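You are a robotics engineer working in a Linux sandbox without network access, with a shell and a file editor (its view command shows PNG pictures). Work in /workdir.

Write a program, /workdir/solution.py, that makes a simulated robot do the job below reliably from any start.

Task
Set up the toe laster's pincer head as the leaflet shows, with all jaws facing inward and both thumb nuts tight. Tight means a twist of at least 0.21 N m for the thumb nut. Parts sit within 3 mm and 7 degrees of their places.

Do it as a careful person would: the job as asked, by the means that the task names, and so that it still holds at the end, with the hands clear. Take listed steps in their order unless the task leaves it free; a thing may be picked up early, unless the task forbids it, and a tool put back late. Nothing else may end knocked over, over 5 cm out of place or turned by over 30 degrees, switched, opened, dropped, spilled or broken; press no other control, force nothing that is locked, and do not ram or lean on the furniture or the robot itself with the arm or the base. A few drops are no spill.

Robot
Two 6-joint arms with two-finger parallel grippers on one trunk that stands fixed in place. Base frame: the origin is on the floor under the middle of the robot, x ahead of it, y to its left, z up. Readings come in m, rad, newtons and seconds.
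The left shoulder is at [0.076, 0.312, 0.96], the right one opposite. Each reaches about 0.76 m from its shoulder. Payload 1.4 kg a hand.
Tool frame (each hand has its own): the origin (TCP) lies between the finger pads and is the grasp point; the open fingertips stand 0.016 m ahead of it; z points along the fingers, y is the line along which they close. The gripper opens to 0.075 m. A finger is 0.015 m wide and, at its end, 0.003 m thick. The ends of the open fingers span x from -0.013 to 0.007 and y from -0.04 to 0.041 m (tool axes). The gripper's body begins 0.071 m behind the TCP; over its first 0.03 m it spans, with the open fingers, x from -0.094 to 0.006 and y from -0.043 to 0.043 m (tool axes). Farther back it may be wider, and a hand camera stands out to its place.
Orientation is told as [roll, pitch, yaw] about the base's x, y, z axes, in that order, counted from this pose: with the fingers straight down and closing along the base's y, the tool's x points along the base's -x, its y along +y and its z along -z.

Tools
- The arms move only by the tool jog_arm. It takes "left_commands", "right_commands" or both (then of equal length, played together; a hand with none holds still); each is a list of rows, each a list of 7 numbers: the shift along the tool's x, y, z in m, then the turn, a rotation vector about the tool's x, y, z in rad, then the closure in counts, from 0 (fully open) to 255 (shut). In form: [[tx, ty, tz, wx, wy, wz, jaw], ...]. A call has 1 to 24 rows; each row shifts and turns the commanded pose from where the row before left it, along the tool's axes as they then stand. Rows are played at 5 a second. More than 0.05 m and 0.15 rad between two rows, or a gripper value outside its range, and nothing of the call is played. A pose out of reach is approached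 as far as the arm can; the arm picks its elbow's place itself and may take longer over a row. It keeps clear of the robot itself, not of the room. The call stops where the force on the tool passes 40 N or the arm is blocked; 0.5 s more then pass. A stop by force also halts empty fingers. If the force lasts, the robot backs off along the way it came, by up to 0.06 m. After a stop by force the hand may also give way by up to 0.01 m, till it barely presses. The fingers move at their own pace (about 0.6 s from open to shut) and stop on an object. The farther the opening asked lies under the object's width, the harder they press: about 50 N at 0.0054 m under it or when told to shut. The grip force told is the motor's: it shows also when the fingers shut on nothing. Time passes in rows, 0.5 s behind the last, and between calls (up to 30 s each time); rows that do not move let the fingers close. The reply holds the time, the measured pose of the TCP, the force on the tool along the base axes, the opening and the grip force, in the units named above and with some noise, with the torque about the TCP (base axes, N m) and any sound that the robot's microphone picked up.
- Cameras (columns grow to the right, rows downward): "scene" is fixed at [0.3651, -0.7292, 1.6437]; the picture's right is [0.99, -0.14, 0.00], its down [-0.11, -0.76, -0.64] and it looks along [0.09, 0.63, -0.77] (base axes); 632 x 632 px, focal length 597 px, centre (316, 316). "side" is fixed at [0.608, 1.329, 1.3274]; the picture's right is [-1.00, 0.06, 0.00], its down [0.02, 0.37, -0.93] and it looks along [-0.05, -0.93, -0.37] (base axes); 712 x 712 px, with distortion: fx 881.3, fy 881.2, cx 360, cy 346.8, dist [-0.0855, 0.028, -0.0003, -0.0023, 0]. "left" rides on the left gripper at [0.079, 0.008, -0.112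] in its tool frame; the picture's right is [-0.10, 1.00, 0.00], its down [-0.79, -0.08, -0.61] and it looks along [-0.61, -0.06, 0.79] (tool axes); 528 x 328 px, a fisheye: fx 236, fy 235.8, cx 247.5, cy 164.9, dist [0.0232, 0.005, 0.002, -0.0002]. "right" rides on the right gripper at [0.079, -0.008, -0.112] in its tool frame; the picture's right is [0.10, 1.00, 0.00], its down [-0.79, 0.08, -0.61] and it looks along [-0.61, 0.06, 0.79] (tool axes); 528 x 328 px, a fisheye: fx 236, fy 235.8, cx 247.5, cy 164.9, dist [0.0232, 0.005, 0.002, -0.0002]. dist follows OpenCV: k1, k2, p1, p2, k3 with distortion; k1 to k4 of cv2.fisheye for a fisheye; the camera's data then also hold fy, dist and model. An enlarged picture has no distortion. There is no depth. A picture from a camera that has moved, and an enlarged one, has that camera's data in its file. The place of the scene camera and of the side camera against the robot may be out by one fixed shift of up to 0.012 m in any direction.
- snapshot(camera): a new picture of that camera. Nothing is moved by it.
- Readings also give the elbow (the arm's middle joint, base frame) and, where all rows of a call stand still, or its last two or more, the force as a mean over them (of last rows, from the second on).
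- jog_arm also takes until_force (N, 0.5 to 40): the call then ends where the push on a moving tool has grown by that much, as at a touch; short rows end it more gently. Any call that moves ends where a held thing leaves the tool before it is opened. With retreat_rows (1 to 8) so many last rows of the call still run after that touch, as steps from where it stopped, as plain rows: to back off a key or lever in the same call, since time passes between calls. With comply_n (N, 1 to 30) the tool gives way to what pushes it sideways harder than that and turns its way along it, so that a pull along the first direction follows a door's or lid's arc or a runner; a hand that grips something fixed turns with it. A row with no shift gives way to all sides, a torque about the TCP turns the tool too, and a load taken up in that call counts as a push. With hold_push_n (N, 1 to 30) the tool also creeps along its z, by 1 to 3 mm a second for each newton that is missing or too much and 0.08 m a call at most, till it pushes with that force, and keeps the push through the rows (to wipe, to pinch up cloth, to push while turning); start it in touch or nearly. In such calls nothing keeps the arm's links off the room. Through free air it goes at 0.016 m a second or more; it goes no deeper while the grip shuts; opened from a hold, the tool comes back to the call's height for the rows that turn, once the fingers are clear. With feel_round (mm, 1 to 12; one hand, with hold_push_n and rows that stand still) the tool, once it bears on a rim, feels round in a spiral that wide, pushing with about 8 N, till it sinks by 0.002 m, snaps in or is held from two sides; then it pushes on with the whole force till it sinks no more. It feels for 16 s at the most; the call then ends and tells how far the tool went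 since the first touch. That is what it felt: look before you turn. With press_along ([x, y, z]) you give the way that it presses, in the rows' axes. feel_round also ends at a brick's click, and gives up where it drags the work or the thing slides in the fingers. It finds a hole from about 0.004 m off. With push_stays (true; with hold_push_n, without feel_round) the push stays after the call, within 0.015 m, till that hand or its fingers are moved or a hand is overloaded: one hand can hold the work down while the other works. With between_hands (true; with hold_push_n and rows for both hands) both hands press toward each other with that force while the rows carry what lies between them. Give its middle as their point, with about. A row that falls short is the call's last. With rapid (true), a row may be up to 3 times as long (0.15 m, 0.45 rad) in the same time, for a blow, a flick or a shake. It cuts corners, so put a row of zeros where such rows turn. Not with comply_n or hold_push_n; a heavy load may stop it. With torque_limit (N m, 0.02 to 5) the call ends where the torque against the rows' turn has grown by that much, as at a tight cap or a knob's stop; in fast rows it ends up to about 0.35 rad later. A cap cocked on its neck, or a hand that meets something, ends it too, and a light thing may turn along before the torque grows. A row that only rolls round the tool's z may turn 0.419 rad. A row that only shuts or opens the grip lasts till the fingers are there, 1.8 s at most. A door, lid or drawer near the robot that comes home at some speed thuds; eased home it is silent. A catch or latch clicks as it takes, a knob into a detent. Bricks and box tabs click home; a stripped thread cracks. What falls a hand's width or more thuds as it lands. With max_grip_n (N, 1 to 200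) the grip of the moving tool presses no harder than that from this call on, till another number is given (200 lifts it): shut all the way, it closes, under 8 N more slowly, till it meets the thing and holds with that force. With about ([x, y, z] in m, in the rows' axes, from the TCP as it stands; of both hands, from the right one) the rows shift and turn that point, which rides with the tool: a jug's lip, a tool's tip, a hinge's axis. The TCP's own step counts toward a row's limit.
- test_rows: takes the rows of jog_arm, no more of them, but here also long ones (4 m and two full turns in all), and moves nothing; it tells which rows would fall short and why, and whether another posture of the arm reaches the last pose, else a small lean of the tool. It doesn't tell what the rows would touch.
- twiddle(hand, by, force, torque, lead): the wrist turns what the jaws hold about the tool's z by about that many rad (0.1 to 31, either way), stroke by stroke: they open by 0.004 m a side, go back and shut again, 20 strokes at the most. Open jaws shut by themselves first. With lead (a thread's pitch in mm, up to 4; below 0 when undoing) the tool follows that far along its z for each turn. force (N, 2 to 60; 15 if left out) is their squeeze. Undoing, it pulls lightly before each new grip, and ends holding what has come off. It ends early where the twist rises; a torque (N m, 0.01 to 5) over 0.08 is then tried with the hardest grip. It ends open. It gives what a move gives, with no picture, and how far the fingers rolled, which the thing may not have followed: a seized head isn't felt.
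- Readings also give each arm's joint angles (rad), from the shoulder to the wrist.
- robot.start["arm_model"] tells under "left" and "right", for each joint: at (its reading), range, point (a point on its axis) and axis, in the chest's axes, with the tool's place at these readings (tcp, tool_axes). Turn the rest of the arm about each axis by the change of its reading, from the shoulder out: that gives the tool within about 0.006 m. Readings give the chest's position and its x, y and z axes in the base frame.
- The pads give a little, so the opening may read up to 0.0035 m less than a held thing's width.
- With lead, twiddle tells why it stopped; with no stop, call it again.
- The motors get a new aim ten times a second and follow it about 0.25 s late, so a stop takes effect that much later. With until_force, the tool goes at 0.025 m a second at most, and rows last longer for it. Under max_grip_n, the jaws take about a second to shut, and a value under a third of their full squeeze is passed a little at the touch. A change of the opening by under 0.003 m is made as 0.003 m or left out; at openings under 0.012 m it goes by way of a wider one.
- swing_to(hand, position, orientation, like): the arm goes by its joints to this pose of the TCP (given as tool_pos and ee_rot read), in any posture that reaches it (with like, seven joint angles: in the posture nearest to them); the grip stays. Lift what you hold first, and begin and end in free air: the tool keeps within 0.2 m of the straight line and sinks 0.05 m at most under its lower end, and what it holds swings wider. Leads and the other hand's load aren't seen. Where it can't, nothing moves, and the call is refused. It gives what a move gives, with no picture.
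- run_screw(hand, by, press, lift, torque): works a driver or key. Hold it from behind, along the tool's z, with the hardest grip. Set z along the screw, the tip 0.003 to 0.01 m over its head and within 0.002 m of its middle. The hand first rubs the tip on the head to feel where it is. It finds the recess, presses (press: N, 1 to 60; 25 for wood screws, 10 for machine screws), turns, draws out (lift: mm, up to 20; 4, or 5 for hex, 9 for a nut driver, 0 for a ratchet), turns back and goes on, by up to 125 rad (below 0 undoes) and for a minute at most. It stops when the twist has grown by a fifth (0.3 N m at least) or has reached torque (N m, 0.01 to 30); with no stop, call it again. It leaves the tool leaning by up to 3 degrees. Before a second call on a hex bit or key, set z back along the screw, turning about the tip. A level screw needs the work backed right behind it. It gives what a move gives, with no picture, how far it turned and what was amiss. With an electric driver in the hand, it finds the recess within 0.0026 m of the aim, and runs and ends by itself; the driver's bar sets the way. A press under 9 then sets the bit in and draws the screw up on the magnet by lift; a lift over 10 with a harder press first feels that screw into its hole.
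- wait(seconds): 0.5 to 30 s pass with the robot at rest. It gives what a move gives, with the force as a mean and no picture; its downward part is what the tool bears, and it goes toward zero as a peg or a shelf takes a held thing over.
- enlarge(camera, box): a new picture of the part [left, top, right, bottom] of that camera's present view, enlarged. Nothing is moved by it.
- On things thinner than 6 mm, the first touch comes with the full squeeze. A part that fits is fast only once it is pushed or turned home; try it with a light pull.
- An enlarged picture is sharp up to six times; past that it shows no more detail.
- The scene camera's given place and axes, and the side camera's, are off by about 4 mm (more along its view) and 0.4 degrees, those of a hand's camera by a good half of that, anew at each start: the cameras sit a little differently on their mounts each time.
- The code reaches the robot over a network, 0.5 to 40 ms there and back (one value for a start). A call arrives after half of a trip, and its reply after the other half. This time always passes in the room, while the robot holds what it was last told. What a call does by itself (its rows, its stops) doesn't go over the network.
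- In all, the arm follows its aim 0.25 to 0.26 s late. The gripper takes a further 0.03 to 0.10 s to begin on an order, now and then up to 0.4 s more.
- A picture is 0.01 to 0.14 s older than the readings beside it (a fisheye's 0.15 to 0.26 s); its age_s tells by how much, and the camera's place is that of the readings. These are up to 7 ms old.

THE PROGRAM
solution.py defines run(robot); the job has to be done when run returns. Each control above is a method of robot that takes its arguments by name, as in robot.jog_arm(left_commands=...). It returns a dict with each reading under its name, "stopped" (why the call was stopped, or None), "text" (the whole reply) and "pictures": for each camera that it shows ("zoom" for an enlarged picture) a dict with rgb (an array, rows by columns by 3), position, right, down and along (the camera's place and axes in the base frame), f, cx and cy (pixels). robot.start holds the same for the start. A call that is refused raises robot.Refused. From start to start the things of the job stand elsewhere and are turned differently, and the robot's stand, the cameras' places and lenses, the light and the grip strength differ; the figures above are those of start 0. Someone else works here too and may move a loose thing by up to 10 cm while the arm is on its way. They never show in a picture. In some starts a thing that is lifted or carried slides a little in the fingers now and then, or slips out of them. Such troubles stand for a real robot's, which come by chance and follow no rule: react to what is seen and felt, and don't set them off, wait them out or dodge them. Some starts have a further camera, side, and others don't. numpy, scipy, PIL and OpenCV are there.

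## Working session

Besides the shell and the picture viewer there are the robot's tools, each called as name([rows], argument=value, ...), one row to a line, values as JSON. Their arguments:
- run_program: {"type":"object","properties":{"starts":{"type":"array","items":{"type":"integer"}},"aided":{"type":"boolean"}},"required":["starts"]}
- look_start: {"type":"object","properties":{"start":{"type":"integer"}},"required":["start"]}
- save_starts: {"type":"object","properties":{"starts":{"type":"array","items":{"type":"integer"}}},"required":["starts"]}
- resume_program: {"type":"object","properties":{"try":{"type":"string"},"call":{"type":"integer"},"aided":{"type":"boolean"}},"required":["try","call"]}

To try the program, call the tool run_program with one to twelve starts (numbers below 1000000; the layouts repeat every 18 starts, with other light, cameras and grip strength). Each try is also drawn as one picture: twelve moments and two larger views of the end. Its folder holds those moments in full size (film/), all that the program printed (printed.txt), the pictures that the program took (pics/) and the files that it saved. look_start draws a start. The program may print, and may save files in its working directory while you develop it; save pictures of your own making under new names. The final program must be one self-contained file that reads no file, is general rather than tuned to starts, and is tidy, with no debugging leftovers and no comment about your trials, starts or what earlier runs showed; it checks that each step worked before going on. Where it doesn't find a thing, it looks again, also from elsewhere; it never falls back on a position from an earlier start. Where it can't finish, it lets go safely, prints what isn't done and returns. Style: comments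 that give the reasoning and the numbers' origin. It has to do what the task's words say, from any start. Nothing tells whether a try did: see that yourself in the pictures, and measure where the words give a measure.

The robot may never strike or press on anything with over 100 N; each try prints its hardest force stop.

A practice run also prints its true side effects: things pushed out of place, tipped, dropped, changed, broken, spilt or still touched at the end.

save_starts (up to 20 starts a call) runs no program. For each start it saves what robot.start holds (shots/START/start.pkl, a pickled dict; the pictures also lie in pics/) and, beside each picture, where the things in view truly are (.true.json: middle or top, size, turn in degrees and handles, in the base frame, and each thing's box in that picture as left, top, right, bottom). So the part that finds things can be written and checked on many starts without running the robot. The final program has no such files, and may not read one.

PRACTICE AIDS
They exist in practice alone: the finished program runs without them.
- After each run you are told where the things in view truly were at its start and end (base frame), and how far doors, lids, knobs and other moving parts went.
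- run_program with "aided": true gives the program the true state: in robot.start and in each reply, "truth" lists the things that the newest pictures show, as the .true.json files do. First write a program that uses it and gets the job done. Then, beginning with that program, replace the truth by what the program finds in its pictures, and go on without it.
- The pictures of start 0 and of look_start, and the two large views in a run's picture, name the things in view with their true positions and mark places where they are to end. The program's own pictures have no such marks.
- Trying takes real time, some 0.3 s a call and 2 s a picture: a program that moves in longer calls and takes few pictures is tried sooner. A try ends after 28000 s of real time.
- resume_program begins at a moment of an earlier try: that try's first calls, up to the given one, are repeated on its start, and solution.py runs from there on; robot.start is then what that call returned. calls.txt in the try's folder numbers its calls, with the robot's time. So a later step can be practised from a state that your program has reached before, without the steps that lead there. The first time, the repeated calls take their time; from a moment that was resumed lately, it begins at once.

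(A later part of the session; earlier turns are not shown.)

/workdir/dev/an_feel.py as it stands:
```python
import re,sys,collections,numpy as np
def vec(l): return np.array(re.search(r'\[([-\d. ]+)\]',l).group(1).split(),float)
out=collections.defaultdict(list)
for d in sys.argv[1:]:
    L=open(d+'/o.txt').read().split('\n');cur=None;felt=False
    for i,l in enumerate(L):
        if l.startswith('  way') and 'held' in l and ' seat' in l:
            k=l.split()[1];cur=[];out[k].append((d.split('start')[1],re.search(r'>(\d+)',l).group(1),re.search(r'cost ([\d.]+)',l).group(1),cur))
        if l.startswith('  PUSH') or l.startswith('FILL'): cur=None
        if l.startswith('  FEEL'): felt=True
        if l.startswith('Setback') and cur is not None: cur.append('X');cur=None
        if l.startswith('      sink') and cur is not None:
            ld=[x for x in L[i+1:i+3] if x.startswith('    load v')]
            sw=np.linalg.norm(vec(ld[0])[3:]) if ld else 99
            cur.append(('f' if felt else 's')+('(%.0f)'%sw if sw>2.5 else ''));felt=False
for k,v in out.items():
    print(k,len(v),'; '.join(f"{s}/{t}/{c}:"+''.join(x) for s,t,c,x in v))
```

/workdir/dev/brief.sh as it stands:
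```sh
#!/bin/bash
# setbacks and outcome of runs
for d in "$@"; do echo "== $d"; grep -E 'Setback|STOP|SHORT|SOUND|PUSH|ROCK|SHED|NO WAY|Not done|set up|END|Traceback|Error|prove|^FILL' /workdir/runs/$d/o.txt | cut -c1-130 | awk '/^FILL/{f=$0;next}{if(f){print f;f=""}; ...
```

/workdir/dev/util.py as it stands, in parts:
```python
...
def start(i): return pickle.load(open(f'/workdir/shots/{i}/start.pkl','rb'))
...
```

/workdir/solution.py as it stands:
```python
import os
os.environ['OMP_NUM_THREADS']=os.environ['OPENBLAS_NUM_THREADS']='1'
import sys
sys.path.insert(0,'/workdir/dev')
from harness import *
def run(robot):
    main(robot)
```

run_program(starts=[216,234,240,241,244,245,247,251,250,238], aided=true)

```text
start 216: the program ran to its end; ended at 1803 s after 1131 calls; force stops 0; side effects: none; picture: runs/049_start216/film.png
truly, at the start (base frame, m): toe pincer middle [0.388, -0.402, 0.777], turned 126.0 degrees; corner pincer middle [0.544, 0.252, 0.777], turned 136.0 degrees; corner pincer middle [0.473, -0.481, 0.777], turned -93.0 degrees; side pincer middle [0.423, 0.332, 0.783], turned -99.0 degrees; side pincer middle [0.458, -0.225, 0.783], turned -94.0 degrees; side pincer middle [0.408, 0.241, 0.783], turned -99.0 degrees; side pincer middle [0.401, 0.196, 0.783], turned -99.0 degrees; insole pad middle [0.422, 0.058, 0.75], turned -10.0 degrees; last guide middle [0.41, -0.112, 0.759], turned -101.0 degrees; wiper plate middle [0.674, 0.415, 0.745], turned 38.0 degrees; wiper plate middle [0.651, -0.369, 0.745], turned 51.0 degrees; thumb nut middle [0.598, 0.1, 0.748], turned -54.0 degrees; thumb nut middle [0.624, -0.226, 0.748], turned -2.0 degrees; pincer holder middle [0.417, 0.263, 0.75], turned -99.0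 degrees; pincer holder middle [0.459, -0.28, 0.75], turned -94.0 degrees
truly, at the end (base frame, m): toe pincer middle [0.649, -0.05, 0.789], turned -90.0 degrees; corner pincer middle [0.632, -0.084, 0.789], turned -137.0 degrees; corner pincer middle [0.632, -0.016, 0.789], turned -42.0 degrees; side pincer middle [0.554, -0.104, 0.789], turned 169.0 degrees; side pincer middle [0.596, 0.003, 0.789], turned -13.0 degrees; side pincer middle [0.554, 0.004, 0.789], turned 11.0 degrees; side pincer middle [0.595, -0.103, 0.789], turned -167.0 degrees; insole pad middle [0.585, -0.05, 0.8], turned -87.0 degrees; last guide middle [0.49, -0.05, 0.799], turned -90.0 degrees; wiper plate middle [0.614, 0.02, 0.833], turned -90.0 degrees; wiper plate middle [0.615, -0.12, 0.833], turned 90.0 degrees; thumb nut middle [0.547, -0.162, 0.846], turned 164.0 degrees; thumb nut middle [0.547, 0.062, 0.846], turned -11.0 degrees

start 234: the program ran to its end; ended at 2194 s after 1329 calls; force stops 0; side effects: none; picture: runs/049_start234/film.png
truly, at the start (base frame, m): toe pincer middle [0.388, -0.402, 0.777], turned 126.0 degrees; corner pincer middle [0.544, 0.252, 0.777], turned 136.0 degrees; corner pincer middle [0.473, -0.481, 0.777], turned -93.0 degrees; side pincer middle [0.423, 0.332, 0.783], turned -99.0 degrees; side pincer middle [0.458, -0.225, 0.783], turned -94.0 degrees; side pincer middle [0.408, 0.241, 0.783], turned -99.0 degrees; side pincer middle [0.401, 0.196, 0.783], turned -99.0 degrees; insole pad middle [0.422, 0.058, 0.75], turned -10.0 degrees; last guide middle [0.41, -0.112, 0.759], turned -101.0 degrees; wiper plate middle [0.674, 0.415, 0.745], turned 38.0 degrees; wiper plate middle [0.651, -0.369, 0.745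], turned 51.0 degrees; thumb nut middle [0.598, 0.1, 0.748], turned -54.0 degrees; thumb nut middle [0.624, -0.226, 0.748], turned -2.0 degrees; pincer holder middle [0.417, 0.263, 0.75], turned -99.0 degrees; pincer holder middle [0.459, -0.28, 0.75], turned -94.0 degrees
truly, at the end (base frame, m): toe pincer middle [0.649, -0.05, 0.789], turned -90.0 degrees; corner pincer middle [0.632, -0.084, 0.789], turned -137.0 degrees; corner pincer middle [0.633, -0.016, 0.789], turned -42.0 degrees; side pincer middle [0.554, 0.004, 0.789], turned 11.0 degrees; side pincer middle [0.595, 0.003, 0.789], turned -13.0 degrees; side pincer middle [0.554, -0.104, 0.789], turned 171.0 degrees; side pincer middle [0.595, -0.103, 0.789], turned -167.0 degrees; insole pad middle [0.585, -0.05, 0.8], turned -90.0 degrees; last guide middle [0.49, -0.05, 0.799], turned -90.0 degrees; wiper plate middle [0.615, 0.02, 0.833], turned -90.0 degrees; wiper plate middle [0.616, -0.121, 0.833], turned 89.0 degrees; thumb nut middle [0.547, -0.162, 0.846], turned 171.0 degrees; thumb nut middle [0.547, 0.062, 0.846], turned -11.0 degrees

start 240: the program ran to its end; ended at 1850 s after 1118 calls; force stops 0; side effects: none; picture: runs/049_start240/film.png
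truly, at the start (base frame, m): toe pincer middle [0.431, -0.367, 0.777], turned -175.0 degrees; corner pincer middle [0.62, 0.032, 0.777], turned -117.0 degrees; corner pincer middle [0.521, -0.361, 0.777], turned -93.0 degrees; side pincer middle [0.342, 0.239, 0.783], turned -75.0 degrees; side pincer middle [0.33, -0.369, 0.783], turned -93.0 degrees; side pincer middle [0.365, 0.15, 0.783], turned -75.0 degrees; side pincer middle [0.377, 0.106, 0.783], turned -75.0 degrees; insole pad middle [0.469, 0.011, 0.75], turned 88.0 degrees; last guide middle [0.429, -0.617, 0.759], turned -88.0 degrees; wiper plate middle [0.6, 0.178, 0.745], turned -173.0 degrees; wiper plate middle [0.522, -0.498, 0.745], turned 88.0 degrees; thumb nut middle [0.687, -0.097, 0.748], turned -123.0 degrees; thumb nut middle [0.341, -0.141, 0.748], turned -38.0 degrees; pincer holder middle [0.364, 0.174, 0.75], turned -75.0 degrees; pincer holder middle [0.332, -0.425, 0.75], turned -93.0 degrees
truly, at the end (base frame, m): toe pincer middle [0.549, -0.15, 0.789], turned -90.0 degrees; corner pincer middle [0.532, -0.116, 0.789], turned -43.0 degrees; corner pincer middle [0.532, -0.185, 0.789], turned -138.0 degrees; side pincer middle [0.454, -0.204, 0.789], turned 170.0 degrees; side pincer middle [0.496, -0.097, 0.789], turned -13.0 degrees; side pincer middle [0.454, -0.096, 0.789], turned 9.0 degrees; side pincer middle [0.495, -0.203, 0.789], turned -168.0 degrees; insole pad middle [0.485, -0.15, 0.8], turned -89.0 degrees; last guide middle [0.39, -0.15, 0.799], turned -90.0 degrees; wiper plate middle [0.516, -0.08, 0.833], turned -90.0 degrees; wiper plate middle [0.515, -0.221, 0.833], turned 90.0 degrees; thumb nut middle [0.447, -0.038, 0.846], turned -29.0 degrees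; thumb nut middle [0.447, -0.262, 0.846], turned -103.0 degrees; pincer holder middle [0.331, -0.424, 0.75], turned -93.0 degrees

start 241: the program ran to its end; ended at 1566 s after 918 calls; force stops 0; side effects: none; picture: runs/049_start241/film.png
truly, at the start (base frame, m): toe pincer middle [0.604, -0.353, 0.777], turned 80.0 degrees; corner pincer middle [0.477, 0.107, 0.777], turned -45.0 degrees; corner pincer middle [0.299, -0.454, 0.76], turned 166.0 degrees; side pincer middle [0.306, 0.201, 0.783], turned -92.0 degrees; side pincer middle [0.288, -0.298, 0.783], turned -74.0 degrees; side pincer middle [0.303, 0.109, 0.783], turned -92.0 degrees; side pincer middle [0.301, 0.063, 0.783], turned -92.0 degrees; insole pad middle [0.584, 0.1, 0.75], turned -2.0 degrees; last guide middle [0.636, -0.21, 0.759], turned 67.0 degrees; wiper plate middle [0.383, 0.399, 0.745], turned 100.0 degrees; wiper plate middle [0.542, -0.443, 0.745], turned 84.0 degrees; thumb nut middle [0.283, -0.075, 0.748], turned -60.0 degrees; thumb nut middle [0.628, -0.116, 0.748], turned -86.0 degrees; pincer holder middle [0.308, 0.132, 0.75], turned -92.0 degrees; pincer holder middle [0.307, -0.35, 0.75], turned -74.0 degrees
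truly, at the end (base frame, m): toe pincer middle [0.498, -0.1, 0.789], turned -90.0 degrees; corner pincer middle [0.482, -0.066, 0.789], turned -43.0 degrees; corner pincer middle [0.482, -0.134, 0.789], turned -137.0 degrees; side pincer middle [0.404, -0.153, 0.789], turned 169.0 degrees; side pincer middle [0.446, -0.153, 0.789], turned -167.0 degrees; side pincer middle [0.404, -0.046, 0.789], turned 11.0 degrees; side pincer middle [0.446, -0.047, 0.789], turned -13.0 degrees; insole pad middle [0.435, -0.1, 0.8], turned -91.0 degrees; last guide middle [0.34, -0.1, 0.799], turned -90.0 degrees; wiper plate middle [0.465, -0.03, 0.833], turned -90.0 degrees; wiper plate middle [0.465, -0.17, 0.833], turned 90.0 degrees; thumb nut middle [0.397, 0.012, 0.846], turned 159.0 degrees; thumb nut middle [0.397, -0.212, 0.846], turned 119.0 degrees; pincer holder middle [0.307, -0.35, 0.75], turned -74.0 degrees

start 244: the program ran to its end; ended at 1869 s after 1106 calls; force stops 0; side effects: none; picture: runs/049_start244/film.png
truly, at the start (base frame, m): toe pincer middle [0.462, -0.257, 0.777], turned 64.0 degrees; corner pincer middle [0.543, 0.193, 0.777], turned 179.0 degrees; corner pincer middle [0.486, -0.323, 0.777], turned -55.0 degrees; side pincer middle [0.381, 0.279, 0.783], turned -99.0 degrees; side pincer middle [0.36, -0.359, 0.783], turned -66.0 degrees; side pincer middle [0.367, 0.188, 0.783], turned -99.0 degrees; side pincer middle [0.36, 0.143, 0.783], turned -99.0 degrees; insole pad middle [0.665, 0.065, 0.75], turned -171.0 degrees; last guide middle [0.375, -0.112, 0.759], turned 144.0 degrees; wiper plate middle [0.695, 0.287, 0.745], turned 100.0 degrees; wiper plate middle [0.563, -0.434, 0.745], turned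 86.0 degrees; thumb nut middle [0.69, -0.161, 0.748], turned -18.0 degrees; thumb nut middle [0.606, -0.283, 0.748], turned 35.0 degrees; pincer holder middle [0.386, -0.407, 0.75], turned -66.0 degrees; pincer holder middle [0.375, 0.21, 0.75], turned -99.0 degrees
truly, at the end (base frame, m): toe pincer middle [0.598, -0.1, 0.789], turned -90.0 degrees; corner pincer middle [0.582, -0.134, 0.789], turned -137.0 degrees; corner pincer middle [0.582, -0.066, 0.789], turned -43.0 degrees; side pincer middle [0.504, -0.154, 0.789], turned 170.0 degrees; side pincer middle [0.545, -0.047, 0.789], turned -13.0 degrees; side pincer middle [0.504, -0.046, 0.789], turned 11.0 degrees; side pincer middle [0.545, -0.153, 0.789], turned -167.0 degrees; insole pad middle [0.535, -0.1, 0.8], turned -90.0 degrees; last guide middle [0.44, -0.1, 0.799], turned -90.0 degrees; wiper plate middle [0.565, -0.03, 0.833], turned -90.0 degrees; wiper plate middle [0.566, -0.17, 0.833], turned 90.0 degrees; thumb nut middle [0.497, -0.212, 0.846], turned -55.0 degrees; thumb nut middle [0.497, 0.012, 0.846], turned 28.0 degrees; pincer holder middle [0.385, -0.407, 0.75], turned -66.0 degrees

start 245: the program ran to its end; ended at 1616 s after 979 calls; force stops 0; side effects: none; picture: runs/049_start245/film.png
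truly, at the start (base frame, m): toe pincer middle [0.238, -0.145, 0.777], turned -144.0 degrees; corner pincer middle [0.184, 0.035, 0.777], turned 43.0 degrees; corner pincer middle [0.323, -0.497, 0.777], turned 37.0 degrees; side pincer middle [0.212, 0.261, 0.783], turned -83.0 degrees; side pincer middle [0.243, -0.266, 0.783], turned -82.0 degrees; side pincer middle [0.223, 0.169, 0.783], turned -83.0 degrees; side pincer middle [0.229, 0.124, 0.783], turned -83.0 degrees; insole pad middle [0.4, 0.387, 0.75], turned 156.0 degrees; last guide middle [0.449, -0.217, 0.759], turned -118.0 degrees; wiper plate middle [0.385, 0.163, 0.745], turned 107.0 degrees; wiper plate middle [0.42, -0.377, 0.745], turned 90.0 degrees; thumb nut middle [0.568, -0.093, 0.748], turned 70.0 degrees; thumb nut middle [0.568, -0.201, 0.748], turned 132.0 degrees; pincer holder middle [0.225, 0.193, 0.75], turned -83.0 degrees; pincer holder middle [0.254, -0.32, 0.75], turned -82.0 degrees
truly, at the end (base frame, m): toe pincer middle [0.448, -0.05, 0.789], turned -90.0 degrees; corner pincer middle [0.433, -0.084, 0.789], turned -138.0 degrees; corner pincer middle [0.432, -0.016, 0.789], turned -43.0 degrees; side pincer middle [0.355, -0.104, 0.789], turned 170.0 degrees; side pincer middle [0.396, 0.003, 0.789], turned -13.0 degrees; side pincer middle [0.355, 0.004, 0.789], turned 11.0 degrees; side pincer middle [0.395, -0.103, 0.789], turned -167.0 degrees; insole pad middle [0.385, -0.05, 0.8], turned -91.0 degrees; last guide middle [0.29, -0.05, 0.799], turned -90.0 degrees; wiper plate middle [0.415, 0.02, 0.833], turned -90.0 degrees; wiper plate middle [0.415, -0.12, 0.833], turned 90.0 degrees; thumb nut middle [0.347, -0.162, 0.846], turned -110.0 degrees; thumb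 nut middle [0.347, 0.062, 0.846], turned 22.0 degrees; pincer holder middle [0.254, -0.32, 0.75], turned -82.0 degrees; pincer holder middle [0.225, 0.192, 0.75], turned -83.0 degrees

start 247: the program ran to its end; ended at 1596 s after 951 calls; force stops 0; side effects: none; picture: runs/049_start247/film.png
truly, at the start (base frame, m): toe pincer middle [0.598, -0.357, 0.749], turned 158.0 degrees; corner pincer middle [0.241, 0.312, 0.777], turned 106.0 degrees; corner pincer middle [0.217, -0.132, 0.777], turned 172.0 degrees; side pincer middle [0.257, 0.205, 0.783], turned -110.0 degrees; side pincer middle [0.272, -0.279, 0.783], turned -76.0 degrees; side pincer middle [0.225, 0.119, 0.783], turned -110.0 degrees; side pincer middle [0.209, 0.076, 0.783], turned -110.0 degrees; insole pad middle [0.422, 0.131, 0.75], turned -67.0 degrees; last guide middle [0.539, -0.208, 0.759], turned 25.0 degrees; wiper plate middle [0.538, 0.29, 0.745], turned 50.0 degrees; wiper plate middle [0.507, -0.39, 0.745], turned 119.0 degrees; thumb nut middle [0.245, -0.053, 0.748], turned -55.0 degrees; thumb nut middle [0.417, -0.209, 0.748], turned 11.0 degrees; pincer holder middle [0.238, 0.139, 0.75], turned -110.0 degrees; pincer holder middle [0.29, -0.331, 0.75], turned -76.0 degrees
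truly, at the end (base frame, m): toe pincer middle [0.449, -0.05, 0.789], turned -90.0 degrees; corner pincer middle [0.432, -0.084, 0.789], turned -137.0 degrees; corner pincer middle [0.432, -0.015, 0.789], turned -43.0 degrees; side pincer middle [0.355, -0.104, 0.789], turned 170.0 degrees; side pincer middle [0.395, 0.003, 0.789], turned -13.0 degrees; side pincer middle [0.395, -0.103, 0.789], turned -167.0 degrees; side pincer middle [0.355, 0.004, 0.789], turned 11.0 degrees; insole pad middle [0.385, -0.05, 0.8], turned -90.0 degrees; last guide middle [0.29, -0.05, 0.799], turned -90.0 degrees; wiper plate middle [0.415, 0.02, 0.833], turned -90.0 degrees; wiper plate middle [0.415, -0.12, 0.833], turned 90.0 degrees; thumb nut middle [0.347, 0.062, 0.846], turned -127.0 degrees; thumb nut middle [0.347, -0.162, 0.846], turned 168.0 degrees; pincer holder middle [0.289, -0.331, 0.75], turned -76.0 degrees

start 251: the program ran to its end; ended at 1596 s after 1022 calls; force stops 1, the hardest at 40 N; side effects: none; picture: runs/049_start251/film.png
truly, at the start (base frame, m): toe pincer middle [0.573, -0.624, 0.777], turned 15.0 degrees; corner pincer middle [0.469, 0.071, 0.777], turned 141.0 degrees; corner pincer middle [0.29, -0.318, 0.777], turned 45.0 degrees; side pincer middle [0.341, 0.186, 0.783], turned -75.0 degrees; side pincer middle [0.373, -0.437, 0.783], turned -94.0 degrees; side pincer middle [0.365, 0.098, 0.783], turned -75.0 degrees; side pincer middle [0.376, 0.053, 0.783], turned -75.0 degrees; insole pad middle [0.328, -0.131, 0.75], turned 164.0 degrees; last guide middle [0.604, -0.421, 0.759], turned 18.0 degrees; wiper plate middle [0.625, 0.155, 0.745], turned -62.0 degrees; wiper plate middle [0.52,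 -0.527, 0.745], turned 90.0 degrees; thumb nut middle [0.498, 0.003, 0.748], turned 48.0 degrees; thumb nut middle [0.584, -0.364, 0.748], turned 94.0 degrees; pincer holder middle [0.373, -0.492, 0.75], turned -94.0 degrees; pincer holder middle [0.363, 0.121, 0.75], turned -75.0 degrees
truly, at the end (base frame, m): toe pincer middle [0.548, -0.2, 0.789], turned -90.0 degrees; corner pincer middle [0.532, -0.235, 0.789], turned -137.0 degrees; corner pincer middle [0.532, -0.166, 0.789], turned -43.0 degrees; side pincer middle [0.454, -0.254, 0.789], turned 170.0 degrees; side pincer middle [0.495, -0.147, 0.789], turned -13.0 degrees; side pincer middle [0.455, -0.146, 0.789], turned 11.0 degrees; side pincer middle [0.495, -0.253, 0.789], turned -167.0 degrees; insole pad middle [0.485, -0.2, 0.8], turned -90.0 degrees; last guide middle [0.39, -0.2, 0.799], turned -90.0 degrees; wiper plate middle [0.515, -0.129, 0.833], turned -90.0 degrees; wiper plate middle [0.515, -0.27, 0.833], turned 90.0 degrees; thumb nut middle [0.447, -0.088, 0.846], turned 24.0 degrees; thumb nut middle [0.447, -0.312, 0.846], turned -84.0 degrees; pincer holder middle [0.373, -0.492, 0.75], turned -94.0 degrees

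start 250: the program ran to its end; ended at 1415 s after 864 calls; force stops 0; side effects: none; picture: runs/049_start250/film.png
truly, at the start (base frame, m): toe pincer middle [0.527, -0.199, 0.777], turned 164.0 degrees; corner pincer middle [0.329, 0.417, 0.777], turned -21.0 degrees; corner pincer middle [0.287, -0.084, 0.777], turned 36.0 degrees; side pincer middle [0.347, 0.292, 0.783], turned -58.0 degrees; side pincer middle [0.344, -0.204, 0.783], turned -75.0 degrees; side pincer middle [0.395, 0.214, 0.783], turned -58.0 degrees; side pincer middle [0.419, 0.175, 0.783], turned -58.0 degrees; insole pad middle [0.447, 0.404, 0.75], turned 19.0 degrees; last guide middle [0.607, -0.249, 0.759], turned -51.0 degrees; wiper plate middle [0.586, 0.428, 0.745], turned 169.0 degrees; wiper plate middle [0.56, -0.37, 0.745], turned 86.0 degrees; thumb nut middle [0.508, 0.168, 0.748], turned 50.0 degrees; thumb nut middle [0.718, -0.16, 0.748], turned 107.0 degrees; pincer holder middle [0.387, 0.236, 0.75], turned -58.0 degrees; pincer holder middle [0.363, -0.256, 0.75], turned -75.0 degrees
truly, at the end (base frame, m): toe pincer middle [0.548, 0.0, 0.789], turned -90.0 degrees; corner pincer middle [0.532, -0.035, 0.789], turned -137.0 degrees; corner pincer middle [0.532, 0.035, 0.789], turned -43.0 degrees; side pincer middle [0.454, -0.054, 0.789], turned 170.0 degrees; side pincer middle [0.496, -0.053, 0.789], turned -167.0 degrees; side pincer middle [0.455, 0.054, 0.789], turned 11.0 degrees; side pincer middle [0.496, 0.053, 0.789], turned -13.0 degrees; insole pad middle [0.485, 0.0, 0.8], turned -92.0 degrees; last guide middle [0.39, 0.0, 0.799], turned -90.0 degrees; wiper plate middle [0.516, 0.07, 0.833], turned -90.0 degrees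; wiper plate middle [0.516, -0.07, 0.833], turned 90.0 degrees; thumb nut middle [0.447, 0.112, 0.846], turned 28.0 degrees; thumb nut middle [0.447, -0.112, 0.846], turned 91.0 degrees; pincer holder middle [0.361, -0.256, 0.75], turned -74.0 degrees; pincer holder middle [0.385, 0.235, 0.75], turned -60.0 degrees

start 238: the program ran to its end; ended at 1440 s after 846 calls; force stops 0; side effects: none; picture: runs/049_start238/film.png
truly, at the start (base frame, m): toe pincer middle [0.243, -0.545, 0.777], turned 136.0 degrees; corner pincer middle [0.264, 0.114, 0.777], turned -132.0 degrees; corner pincer middle [0.213, -0.148, 0.777], turned 88.0 degrees; side pincer middle [0.336, 0.26, 0.783], turned -90.0 degrees; side pincer middle [0.256, -0.339, 0.783], turned -81.0 degrees; side pincer middle [0.337, 0.168, 0.783], turned -90.0 degrees; side pincer middle [0.337, 0.122, 0.783], turned -90.0 degrees; insole pad middle [0.418, 0.012, 0.75], turned 116.0 degrees; last guide middle [0.527, -0.331, 0.759], turned 103.0 degrees; wiper plate middle [0.583, 0.152, 0.745], turned -135.0 degrees; wiper plate middle [0.465, -0.502, 0.745], turned 79.0 degrees; thumb nut middle [0.57, -0.146, 0.748], turned 10.0 degrees; thumb nut middle [0.191, -0.48, 0.748], turned 0.0 degrees; pincer holder middle [0.269, -0.393, 0.75], turned -81.0 degrees; pincer holder middle [0.341, 0.191, 0.75], turned -90.0 degrees
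truly, at the end (base frame, m): toe pincer middle [0.449, -0.15, 0.789], turned -90.0 degrees; corner pincer middle [0.432, -0.115, 0.789], turned -43.0 degrees; corner pincer middle [0.432, -0.185, 0.789], turned -137.0 degrees; side pincer middle [0.354, -0.204, 0.789], turned 169.0 degrees; side pincer middle [0.396, -0.097, 0.789], turned -13.0 degrees; side pincer middle [0.354, -0.096, 0.789], turned 10.0 degrees; side pincer middle [0.396, -0.203, 0.789], turned -167.0 degrees; insole pad middle [0.385, -0.15, 0.8], turned -90.0 degrees; last guide middle [0.29, -0.15, 0.799], turned -90.0 degrees; wiper plate middle [0.415, -0.08, 0.833], turned -90.0 degrees; wiper plate middle [0.414, -0.22, 0.833], turned 91.0 degrees; thumb nut middle [0.347, -0.262, 0.846], turned -72.0 degrees; thumb nut middle [0.347, -0.038, 0.846], turned -72.0 degrees; pincer holder middle [0.269, -0.393, 0.75], turned -81.0 degrees
```

```bash
cd /workdir/dev; bash brief.sh 049_start{216,234,240,241,244,245,247,251,250,238} | grep -v 'torque grew' | grep -v '^FILL\|prove\|ROCK\|^END\|^The head' | cut -c1-120; python3 an_feel.py ../runs/049_* | sed -E 's#[0-9]+/[0-9]+/[0-9.]+:sf?(;|$) ?##g' | cut -c1-300
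```

```text
== 049_start216
  PUSH wiper plate left [704 339 740]y128 -> [656 326 740]y128 cost 3.3 tool [703 429 759]y15T135 #72 t105 r132
Setback: the insole pad lies otherwise than was thought.
      SHORT#1126 right row 1 (row 1: the arm can't take that pose from this posture; short by 0.0 m and 0.07 rad)
== 049_start234
  PUSH wiper plate left [686 337 740]y128 -> [638 324 740]y128 cost 3.3 tool [685 423 759]y-30T135 #77 t120 r148
      STOP#129 jog_arm stopped in row 6 (right hand): the held thing left the tool; the commanded pose is now the measur
Setback: the toe pincer did not come up.
      STOP#347 jog_arm stopped in row 6 (right hand): the held thing left the tool; the commanded pose is now the measur
Setback: the side pincer did not come up.
Setback: the side pincer has slid too far in the fingers.
      STOP#540 jog_arm stopped in row 6 (right hand): the held thing left the tool; the commanded pose is now the measur
Setback: the insole pad did not come up.
      STOP#744 jog_arm stopped in row 8 (right hand): the held thing left the tool; the commanded pose is now the measur
Setback: the right arm was held up.
== 049_start240
  PUSH wiper plate left [631 257 740]y-83 -> [588 282 740]y-83 cost 2.5 tool [659 147 760]y30T145 #83 t149 r194
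      STOP#112 jog_arm stopped in row 6 (right hand): the held thing left the tool; the commanded pose is now the measur
Setback: the thumb nut did not come up.
  PUSH insole pad left [470 17 740]y178 -> [483 65 740]y178 cost 1.8 tool [448 25 779]y-12T178 #134 t241 r312
      STOP#256 jog_arm stopped in row 6 (right hand): the held thing left the tool; the commanded pose is now the measur
Setback: the corner pincer did not come up.
      STOP#287 jog_arm stopped in row 6 (right hand): the held thing left the tool; the commanded pose is now the measur
Setback: the right arm was held up.
== 049_start241
== 049_start244
  PUSH insole pad left [663 74 740]y-81 -> [619 99 740]y-81 cost 3.3 tool [675 70 791]y-91T136 #67 t90 r119
  PUSH thumb nut right [689 -156 740]y-3 -> [689 -206 740]y-3 cost 3.4 tool [698 -143 800]y129T126 #88 t128 r157
  PUSH insole pad left [624 98 739]y-82 -> [575 111 739]y-82 cost 2.3 tool [643 95 788]y-83T150 #110 t164 r195
  PUSH thumb nut right [689 -159 740]y-4 -> [689 -209 740]y-4 cost 3.3 tool [698 -158 786]y178T127 #136 t212 r243
  PUSH thumb nut right [696 -158 740]y1 -> [708 -206 740]y1 cost 3.2 tool [695 -150 788]y140T126 #158 t263 r302
      STOP#282 jog_arm stopped in row 24 (left hand): the held thing left the tool; the commanded pose is now the measur
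Setback: the left arm was held up.
== 049_start245
Setback: the corner pincer is not where it was.
== 049_start247
== 049_start251
  PUSH insole pad right [324 -127 740]y-106 -> [274 -127 740]y-106 cost 1.4 tool [338 -151 779]y-30T179 #67 t94 r126
Setback: the wiper plate is not where it was.
      STOP#525 jog_arm stopped in row 21 (left hand): the held thing left the tool; the commanded pose is now the measur
Setback: the wiper plate has slipped out.
      STOP#734 jog_arm stopped in row 22 (right hand): the force on the tool passed its limit at 40 N (the readings are 
== 049_start250
Setback: the last guide is not where it was.
== 049_start238
Setback: the thumb nut lies otherwise than was thought.
toe 10 240/20/0.2:sffs; 
corner 21 216/53/6.0:s(99); 234/53/5.9:s(99); 240/10/2.2:X; 
side 41 234/38/2.0:X; 
insole 10 
last 10 238/0/0.3:sff; 
wiper 22 234/30/1.0:X; 234/24/2.5:s(3)f; 238/0/0.6:s(6)f; 241/9/0.2:s(8)f(11)s; 247/0/0.0:s(3)f; 250/10/0.0:s(4)f; 251/40/0.7:s(18)sX; 
thumb 20 
```

```bash
cd /workdir/runs; n=$(grep -n 'STOP#734' 049_start251/o.txt | cut -d: -f1); sed -n "$((n-16)),$((n+14))p" 049_start251/o.txt | grep -v '^      v' | cut -c1-135; echo; n=$(grep -n 'STOP#525' 049_start251/o.txt | cut -d: -f1); sed -n "$((n-32)),$((n+6))p" 049_start251/o.txt | grep -v '^      v\|^    head' | cut -c1-135
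```

```text
       tz -0.02 23 w29.2
      settle 1 [0.4 0.4 0.9 0.2 -0.2 0.0] F [-1 -1 -1]
       tz 0.04 23 w28.2
      settle 1 [0.8 -0.1 0.8 -0.0 -0.3 -0.2] F [1 0 0]
       tz 0.03 23 w29.0
      settle 0 [0.7 0.4 2.0 0.3 -0.4 0.3] F [-0 -1 -1]
       tz 0.02 23 w28.2
      settle 0 [0.8 0.4 1.4 0.2 -0.4 -0.2] F [0 -0 -0]
       tz 0.05 23 w29.0
      settle 1 [-0.2 -0.2 -0.2 -0.1 -0.2 0.0] F [-0 -0 -0]
       tz 0.01 23 w28.2
      settle 1 [0.3 -0.1 -2.0 0.2 0.0 -0.1] F [-2 -1 0]
       tz 0.03 23 w29.0
      settle 1 [-0.5 -0.1 0.3 0.3 0.1 -0.2] F [1 0 0]
       tz 0.06 23 w28.2
      settle 1 [0.3 0.5 2.3 0.1 -0.3 0.1] F [-0 -1 0]
      STOP#734 jog_arm stopped in row 22 (right hand): the force on the tool passed its limit at 40 N (the readings are from after the 
       tz -0.02 23 w29.2
       tz 0.00 1 w40.2
       tz 0.01 1 w40.2
       tz 0.01 1 w40.2
       tz 0.03 1 w40.2
       tz 0.05 1 w28.6
       tz 0.06 1 w28.6
       tz 0.03 1 w28.6
       tz 0.01 1 w28.6
       tz 0.05 1 w28.6
       tz 0.05 1 w28.6
       tz 0.07 1 w28.6
       tz 0.02 1 w28.6
       tz 0.07 1 w28.6

    load v101 s0.74 m0.80 f0.86 n209 [-0.5 0.3 0.2 0.4 -0.0 0.2] w47.8
  way wiper plate left held cost 0.7 tilt 40>40 w48 seat #484 t644 r848
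    load v102 s0.81 m0.87 f0.62 n202 [-0.9 0.1 -2.0 0.2 5.5 -0.1] w47.6
      line 1 [-0.4 -0.3 0.8 -0.2 -0.4 0.1] F [1 -1 -3]
      settle 1 [-0.4 -0.3 0.8 -0.2 -0.4 0.1] F [1 -1 -3]
    load v104 s0.79 m0.85 f0.61 n203 [-0.1 -0.0 0.1 0.0 0.1 -0.0] w47.6
      settle 1 [-0.5 0.1 -1.1 -0.2 -0.6 0.2] F [1 -1 -3]
      sink 0 [-3.5 1.4 -9.2 0.5 1.0 -0.3] F [1 -1 -1]
    load v106 s0.73 m0.82 f0.72 n129 [1.6 0.0 -2.2 -0.3 17.9 0.4] w47.6
      line 1 [1.8 -1.0 3.2 -0.6 -0.5 0.1] F [0 -0 -3]
    load v108 s0.78 m0.85 f0.75 n167 [-0.1 0.0 0.2 -0.0 -0.0 0.1] w47.6
      line 1 [0.3 -0.0 2.3 0.1 -0.4 0.0] F [0 -2 -3]
      settle 1 [0.3 -0.0 2.3 0.1 -0.4 0.0] F [0 -2 -3]
    load v110 s0.75 m0.87 f0.72 n99 [0.2 -0.0 -0.4 0.1 0.0 -0.1] w47.6
      settle 1 [-0.4 0.3 -0.8 0.1 0.0 -0.0] F [0 0 -3]
      sink 0 [-0.2 0.6 0.0 0.1 0.1 -0.2] F [1 0 -2]
    load v112 s0.70 m0.83 f0.72 n83 [-0.6 0.0 -0.7 -0.0 -0.3 0.1] w47.6
      line 1 [-0.6 1.7 -5.3 0.4 0.5 -0.0] F [1 -1 -2]
    load v114 s0.33 m0.46 f0.41 n135 [9.0 0.2 -11.5 0.3 16.8 0.3] w47.6
  ROCK #523 t691 r950
      STOP#525 jog_arm stopped in row 21 (left hand): the held thing left the tool; the commanded pose is now the measured one
Setback: the wiper plate has slipped out.
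  scan right v115 #538 t727 r998 missing []
    + wiper plate [442 -88 826]y-1 v116 s0.79 m0.84 f0.92 n280
  way wiper plate right [442 -88 826]y-1 cost 1.1 tilt 11>10 w48 seat #538 t727 r1000
    sight wiper plate v117 s0.76 m0.81 f0.92 n214 [0.6 -0.1 0.5 0.6 1.1 0.4]
      line 1 [1.1 0.7 0.3 0.2 0.2 -0.0] F [-0 1 0]
```

```bash
cd /workdir/runs; n=$(grep -n 'STOP#734' 049_start251/o.txt | cut -d: -f1); sed -n "$((n+15)),$((n+60))p" 049_start251/o.txt | grep -v '^      v' | cut -c1-135 | awk '/tz/{printf "%s ", $2; next}{print ""; print}' | grep -v '^$'; awk -v n=$n 'NR<n && /way thumb|inspect thumb/' 049_start251/o.txt | tail -3 | cut -c1-130; sed -n '728,738p' 049_start251/calls.txt; grep -h -i 'force stop\|hardest' 049_start251/printed.txt | head
```

```text
0.04 0.08 0.03 0.04 0.05 0.03 0.02 0.06 0.05 
   prove False #763 t1094 r1465
      settle 1 [0.1 -0.5 -1.9 -0.1 -0.1 0.1] F [2 0 -0]
0.06 
      settle 1 [0.2 0.4 -0.4 -0.1 0.2 -0.2] F [-1 -0 0]
0.06 
      settle 1 [0.3 0.3 -0.8 0.0 -0.1 0.4] F [-1 -0 0]
0.04 
      settle 1 [-0.0 0.2 -0.3 0.2 0.3 -0.3] F [-0 0 2]
      STOP#786 jog_arm stopped in row 11 (right hand): the torque grew by the amount asked; the commanded pose is now the measured one
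-0.02 0.03 -0.01 0.04 0.03 0.13 0.25 0.32 0.28 0.21 -0.02 0.07 0.14 0.34 0.31 0.41 
   prove True #806 t1181 r1605
      line 1 [0.6 1.3 -0.5 0.1 -0.1 0.2] F [-0 0 -1]
    head m0.87 316 [-0.5 0.4 -0.4 0.0 0.1 -0.1]
   inspect thumb nut v149 s0.75 m0.82 f0.91 n172 [0.1 -0.2 -0.1 0.5 -0.1 0.0] #809 t1184 r1608
FILL thumb nut #809 t1184 r1608
  way thumb nut right [579 -364 740]y-115 cost 0.8 tilt 10>10 w30 seat #809 t1184 r1611
    sight thumb nut v150 s0.63 m0.68 f0.89 n176 [0.1 -0.8 -0.9 -0.0 0.0 0.0]
      line 1 [1.8 -0.2 2.1 -0.2 -0.5 0.3] F [-2 -1 2]
      settle 1 [0.5 0.2 -0.0 -0.1 -0.0 0.0] F [0 0 0]
      line 1 [2.3 -0.9 2.6 -0.1 -0.5 -0.1] F [-1 0 -1]
    load v151 s0.61 m0.67 f0.86 n144 [0.1 -0.0 0.4 -0.3 0.7 -0.1] w28.4
  way thumb nut right held cost 0.0 tilt 9>9 w30 seat #818 t1200 r1632
  way thumb nut right [494 3 740]y147 cost 0.8 tilt 10>10 w30 seat #627 t816 r1128
  way thumb nut right held cost 0.1 tilt 11>11 w30 seat #638 t836 r1149
   inspect thumb nut v147 s0.70 m0.76 f0.86 n180 [-0.0 0.1 6.9 0.3 0.0 0.0] #657 t854 r1177
728 1048.9 s jog_arm
729 1054.2 s jog_arm
730 1057.3 s jog_arm
731 1058.0 s swing_to
732 1058.8 s swing_to
733 1060.1 s jog_arm
734 1066.6 s jog_arm
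735 1067.7 s jog_arm
736 1068.4 s swing_to
737 1072.9 s jog_arm
738 1073.6 s jog_arm
```

```bash
cd /workdir/dev && cat build.py && python3 build.py final && wc -l ../solution.py && cp ../solution.py ../fallback_050.py && python3 -c "import ast;ast.parse(open('/workdir/solution.py').read())" && grep -n -i -E 'trial|start [0-9]|starts|earlier|run [0-9]|layout|debug|truth|aided|open\(|imwrite|\.save' ../solution.py
```

```text
import glob,sys
def build(out='/workdir/dev/core.py',extra=''):
    s=''.join(open(f).read() for f in sorted(glob.glob('/workdir/src/[a-z]_*.py')))
    open(out,'w').write(s+extra)
if __name__=='__main__':
    build()
    if len(sys.argv)>1 and sys.argv[1]=='final': build('/workdir/solution.py')
2477 ../solution.py
1262:    A thing that is in a hand starts out in the grip that it has. later: if the thing's turn has not yet
1276:        first, starts = np.full(len(arms) * count, np.inf), [thing.pose] * len(arms) * count
1279:        first, starts = both_arms(thing.pose, TO_PICK)
1297:        return Move(costs[g], arm, thing, grip, width, starts[g], poses[g], is_last)
1784:        trials = [(lambda kind: kind.turned(kind.rests[:1], 6 if kind.solid.radius > 0.07 else 15), bench, ON_BENCH, 5),
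1787:            trials += [(lambda kind: kind.turned(kind.rests, 15), relief, loose, 6),
1790:        for poses, ground, prior, keep in trials:
2039:        earlier = world.seats[:[seat.kind for seat in world.seats].index(thing.kind)]
2040:        gone = [seat.kind for seat in earlier if cleared]
2041:        return Relief([(seat.kind.solid, world.head.pose @ seat.pose) for seat in earlier if not seat.thing]
2271:        for trial in range(7):
2273:            aside = 1.2 * MM * np.sqrt(trial) * np.r_[np.cos(2.4 * trial), np.sin(2.4 * trial), np.zeros(4)]
```

```bash
cd /workdir && cmp solution.py fallback_050.py && python3 - <<'E'
import tokenize,ast
src=open('solution.py').read()
n=0
for t in tokenize.generate_tokens(open('solution.py').readline):
    if t.type==tokenize.COMMENT:
        print(t.start[0],t.string); n+=1
print(n)
E
```

```text
19 # height of the bench top over the floor
23 # ================================================================ frames
97 # ================================================================ solids
229 # Faces that meet at under 25 degrees are a curved wall: they show an edge only in outline.
262 # On a rounded edge the outline lies where the line of sight grazes the rounding.
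270 # ================================================================ the kit
271 # All sizes are in mm and were measured on enlarged pictures of the parts, taken from all sides.
272 # The head's frame: origin under the middle of its base plate, x toward the toe.
274 # for outlines drawn in the x-z plane
348 # ================================================================ the hand
349 # Tool frame; read off pictures of the gripper taken square-on against a millimetre grid.
351 # Sections through one finger: z, its -x edge, its +x edge, its thickness.
365 # The wrist motor stands out forward from the link that carries the roll joint.
369 # Base frame: the plate that carries both arms, and their two feet. The robot keeps clear of itself by its
370 # readings, so the plate is taken 6 mm larger.
374 # ================================================================ pictures
382 # pixel 0 spans 0 to 1
416 # An edge that points at the camera has no direction in the picture.
441 # Contrast is told against the brightness, so that it holds in any light; 3 % a pixel is half an edge.
487 # more than some six times enlarged, a picture shows no more
527 # Points along one edge err together: about eight of them count as one measurement.
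531 # A straight line in the picture fits the long sides of anything, so the edges of the direction that
532 # fares worst count as much again as a third of all.
545 # The outline of a painted face also counts where the colour ends in its direction.
560 # The few extra points in the count keep a shape of which little shows from winning by luck.
575 # ================================================================ the arms
576 # Link lengths and joint ranges are those of robot.start["arm_model"]. The left arm's first and last
577 # two joints count the other way round.
582 # the tool's axes at roll, pitch and yaw zero
587 # Rough masses (kg) and their places on the links: they only shape the sag, whose size is measured.
590 # the joints' shares in drawing the wrist toward the shoulder
591 # N m per rad: from how far a load draws the motors off their aims
676 # the way each joint last went, -1 to 1: the side its play lies on
679 # the joint angles of the commanded pose
680 # how many calls have added to the commanded pose since it was set
682 # the thing in the hand, its pose in the tool frame
683 # the force that the empty fingertips are to exert
684 # tool poses: the one now tried, and those that failed
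686 # How far friction leaves each joint behind its aim, going down and going up; learnt on the way.
691 # ---- where it is
694 # the third reading is a dummy
741 # ---- looking
772 # ---- moving
790 # A row may be 0.05 m and 0.15 rad long.
931 # The fit's own scatter, plus what the error model and the shapes leave over.
943 # The fixed camera that first showed the head may be 12 mm and 0.4 degrees out.
958 # a wild sighting counts for less
967 # ================================================================ kinds of things
973 # How much a pixel has a thing's colour, told against the bench so that a camera's cast drops out:
974 # a is the logarithm of red over green, b of green over blue, and light of the brightness.
1001 # the mean shadow of a convex body
1002 # All attitudes, some 20 degrees apart; a spiral spreads a hundred evenly over the sphere.
1029 # the dislike of a grip by two edges: it will do to get a thing out of a corner, but not to seat it
1036 # Where on the pads (tool x and z) the pinch lies. The nearer to their end at z = 16 mm, the less
1037 # of them bears; only their very corners reach a flat thing on the bench at a slant.
1068 # the mean of the jaws' front and back faces
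1091 # mm from the bench to the foot of a pincer in a holder
1124 # A plate meets its stud at 19 mm and its pin at 13; a nut goes 2 mm onto the stud before the thread bites.
1139 # ================================================================ planning
1146 # Margins beside and above things, in mm: four for work among the parts, and one for travel.
1187 # The arm as points: dense at the fingertips, sparse and with some mm to spare farther up.
1208 # the fingers come in along their length from this far off
1209 # a part rises by this much before it goes sideways: sockets are 18 mm deep
1210 # how much wider than the part the fingers stand
1211 # a stop on the bench is worth as much as a grip that is poor in every way
1212 # a pick that costs more than this has the fingers brush something
1227 # Near its stops the arm has no room for corrections, and with a straight elbow it is least exact.
1229 # The hand camera has to see the thing, from both ends of the approach; close by, even a peg fills its view.
1238 # A grip that the hand has already is not given up for a graze.
1282 # the seat is where precision counts
1307 # up to 165 degrees fit in one call
1322 # Best are spots that both arms reach with ease, and then those on the way to the goal.
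1325 # The bench may end right outside the hull, and what topples there goes over its edge.
1344 # The tool's attitudes, up to 55 degrees from straight down and some 20 degrees apart.
1348 # pushes are planned in such steps, and begin this far from the thing
1360 # Fingers that lean over the thing meet its upper edge; past 45 degrees they would only press it down.
1366 # Just over the bench or, where the thing is tall enough, just over the head's base plate.
1403 # A plate is too heavy to follow a fingertip on its top, and the rest would topple; so would a
1404 # nut, which stands on its collar, if the fingertip were not behind its middle.
1412 # On a face that is over 30 degrees askew the fingertip would slip off.
1452 # It may not go quite as far as reckoned.
1488 # Straight up is safe by the relief's nature. At full stretch the arm has to draw in or tip up instead.
1502 # The posture the arms start in, but for the swing about the shoulder: high and drawn in.
1525 # ================================================================ seeing the bench
1551 # no loose part is taller: the height to keep to while some are not found
1552 # nothing can come to lie higher than on a thumb nut
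1553 # a thing that rests on the bench can only slide and turn
1555 # the score at which a thing counts as found where nothing was known of it
1556 # the score that bears it out where it was expected
1567 # (colour, place, weight): where a thing was last, or a patch that no shape has fitted
1653 # ---- the fixtures
1706 # ---- loose things
1737 # a holder is half hidden by its pincers
1742 # The robot and the leaflet have all kinds of colours; grey steel passes for cream or wood.
1753 # The floor and the next bench have such colours too; this bench is told by what lies round the patch.
1795 # Freedom to tilt makes any fit a little better, so it has to win clearly.
1806 # From afar, a black patch is best taken for a pincer in a holder while one of those is missing.
1828 # Parts are laid out round the head, where the arms reach.
1854 # ================================================================ the job
1860 # N, to carry a part
1861 # N, on the top of a part that weighs less than a third of that
1863 # N m over the idle reading: the 0.21 asked for, and four times the readings' noise
1864 # the studs are M8
1872 # for each kind: how often it was tried to free one ahead of its turn
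1875 # ---- getting about
1915 # Aimed a little above the picture's middle, where the fingers are not in the way.
1935 # ---- taking stock
1957 # Till it is seen, the leaflet is taken to stand as near as it could: against the head's back.
1980 # The readings may be 6 degrees out: some 50 mm at this distance.
2013 # Where a thing was lost is looked at first: only a hand camera can tell how it has fallen.
2034 # ---- choosing
2054 # A stop can't win against a direct move that costs less than the stop and two fair grips.
2077 # A plate that lies the wrong way up for this side is the other side's.
2084 # a closer look may show that it lies otherwise
2088 # ---- pushing
2108 # Unbraced, the soft wrist would give way and ride up over the thing.
2114 # Where it has really got to has to be seen anew.
2119 # ---- picking
2145 # The pads give, so that the opening reads some 1.5 mm less than the part.
2150 # Shutting squares the part up between the pads.
2158 # or it would scrape up along the trunk
2170 # Where the head hides most of what the fingers leave to be seen, a fit would do more harm than good.
2175 # A pose that shows few edges, as a plate seen edge-on, fits nearly anything.
2183 # Between fits that are about as good, the one that needs less to have happened is the likelier.
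2190 # ---- placing
2256 # Feeling twice lets a plate find first its stud and then its pin.
2268 # As high as is in reach, so that it strikes nothing if it slides down in the fingers on the way.
2272 # A sunflower's pattern covers the ground evenly; the chamfers forgive about 1.5 mm.
2285 # The other parts drop the last bit by themselves. A plate's weight hangs to one side, and a tilt of
2286 # about 2 degrees jams it on its pegs; rocked, it slides on each time that it passes level.
2315 # Once on its peg or in its socket, it can only be too high or, a pincer, face the wrong way.
2330 # ---- the thumb nuts
2360 # A turn and a half more than the height calls for leaves room for strokes that fall short.
2365 # the nut is not between the fingers
2402 # ---- the whole
2465 # The leaflet's order is binding, so the work ends at the first step that can't be done.
136
```

```bash
cd /workdir && sed -n 1,45p solution.py; grep -n 'print(' solution.py; tail -75 solution.py
```

```text
"""Sets up the toe laster's pincer head in the leaflet's order.

Every part is known by its shape. The cameras find it by laying that shape over their pictures; the
head, which is bolted down, doubles as the gauge that shows how far the arms' readings are out. A
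planner picks the arm and the grip, with a stop on the bench where no one grip serves both ends.
"""
import copy
from collections import Counter

import cv2
import numpy as np
from numpy.lib.stride_tricks import sliding_window_view
from scipy.spatial import ConvexHull
from scipy.spatial.transform import Rotation

MM = 0.001
DEG = np.pi / 180
EX, EY, EZ = np.eye(3)
BENCH = 0.74    # height of the bench top over the floor
RANDOM = np.random.default_rng(0)


# ================================================================ frames

def rot(vector):
    return Rotation.from_rotvec(vector).as_matrix()


def rot_z(a):
    c, s = np.cos(a), np.sin(a)
    return np.array([[c, -s, 0], [s, c, 0], [0, 0, 1]])


def frame(R=None, p=(0, 0, 0)):
    T = np.eye(4)
    if R is not None:
        T[:3, :3] = R
    T[:3, 3] = p
    return T


def level(x, y, z, turn=0.0):
    """A frame given in mm and degrees, turned about the vertical only."""
    return frame(rot_z(turn * DEG), np.array([x, y, z]) * MM)

2449:            print(f'Setback: {setback}.')
2473:        print('Not done: ' + ', '.join(undone) + '.' if undone else 'The head is set up and both thumb nuts are tight.')

    def advance(self, seat):
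        """One move toward having the seat done."""
        if seat.thing:
            return self.tighten(seat)
        arm = next((arm for arm in self.arms if arm.load), None)
        if arm is None:
            move = self.choose(seat)
            arm = move.arm
            if isinstance(move, Push):
                arm.trying = move.start
                return self.push(move)
            arm.trying = move.start @ move.grip
            self.pick(move)
        move = self.ways([arm.load], seat) if self.sight_load(arm) else None
        if move is None:
            self.shed(arm)
            raise Setback(f'the {seat.kind.name} was held in a way that leads nowhere')
        arm.trying = move.end @ move.grip
        if move.last:
            self.insert(move, seat)
        else:
            self.put_down(move)

    def recover(self):
        world = self.world
        for arm in self.arms:
            if arm.trying is not None:
                arm.failures.append(arm.trying)
            arm.trying = None
            if arm.load:
                arm.rest()
                arm.load.pose = arm.tool @ arm.grip
                if not arm.still_holds():
                    world.forget(arm.load)
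                    arm.load = None
        if not any(arm.load for arm in self.arms):
            self.recheck()
            self.search()

    def attempt(self, step, *arguments):
        """Tells whether the step went through."""
        try:
            step(*arguments)
            return True
        except (Setback, self.robot.Refused) as setback:
            print(f'Setback: {setback}.')
            return False

    def fill(self, seat):
        setbacks = 0
        for _ in range(40):
            if not self.attempt(self.advance, seat):
                setbacks += 1
                self.attempt(self.recover)
            for arm in self.arms:
                arm.trying = None
            if seat.done or setbacks == 15:
                break
        return seat.done

    def run(self):
        # The leaflet's order is binding, so the work ends at the first step that can't be done.
        if self.attempt(self.survey) or self.attempt(self.survey):
            all(self.fill(seat) for seat in self.world.seats)
        for arm in self.arms:
            if arm.load:
                self.attempt(self.shed, arm)
        self.attempt(self.park)
        undone = [seat.kind.name for seat in self.world.seats if not seat.done]
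        print('Not done: ' + ', '.join(undone) + '.' if undone else 'The head is set up and both thumb nuts are tight.')


def run(robot):
    Job(robot).run()
```

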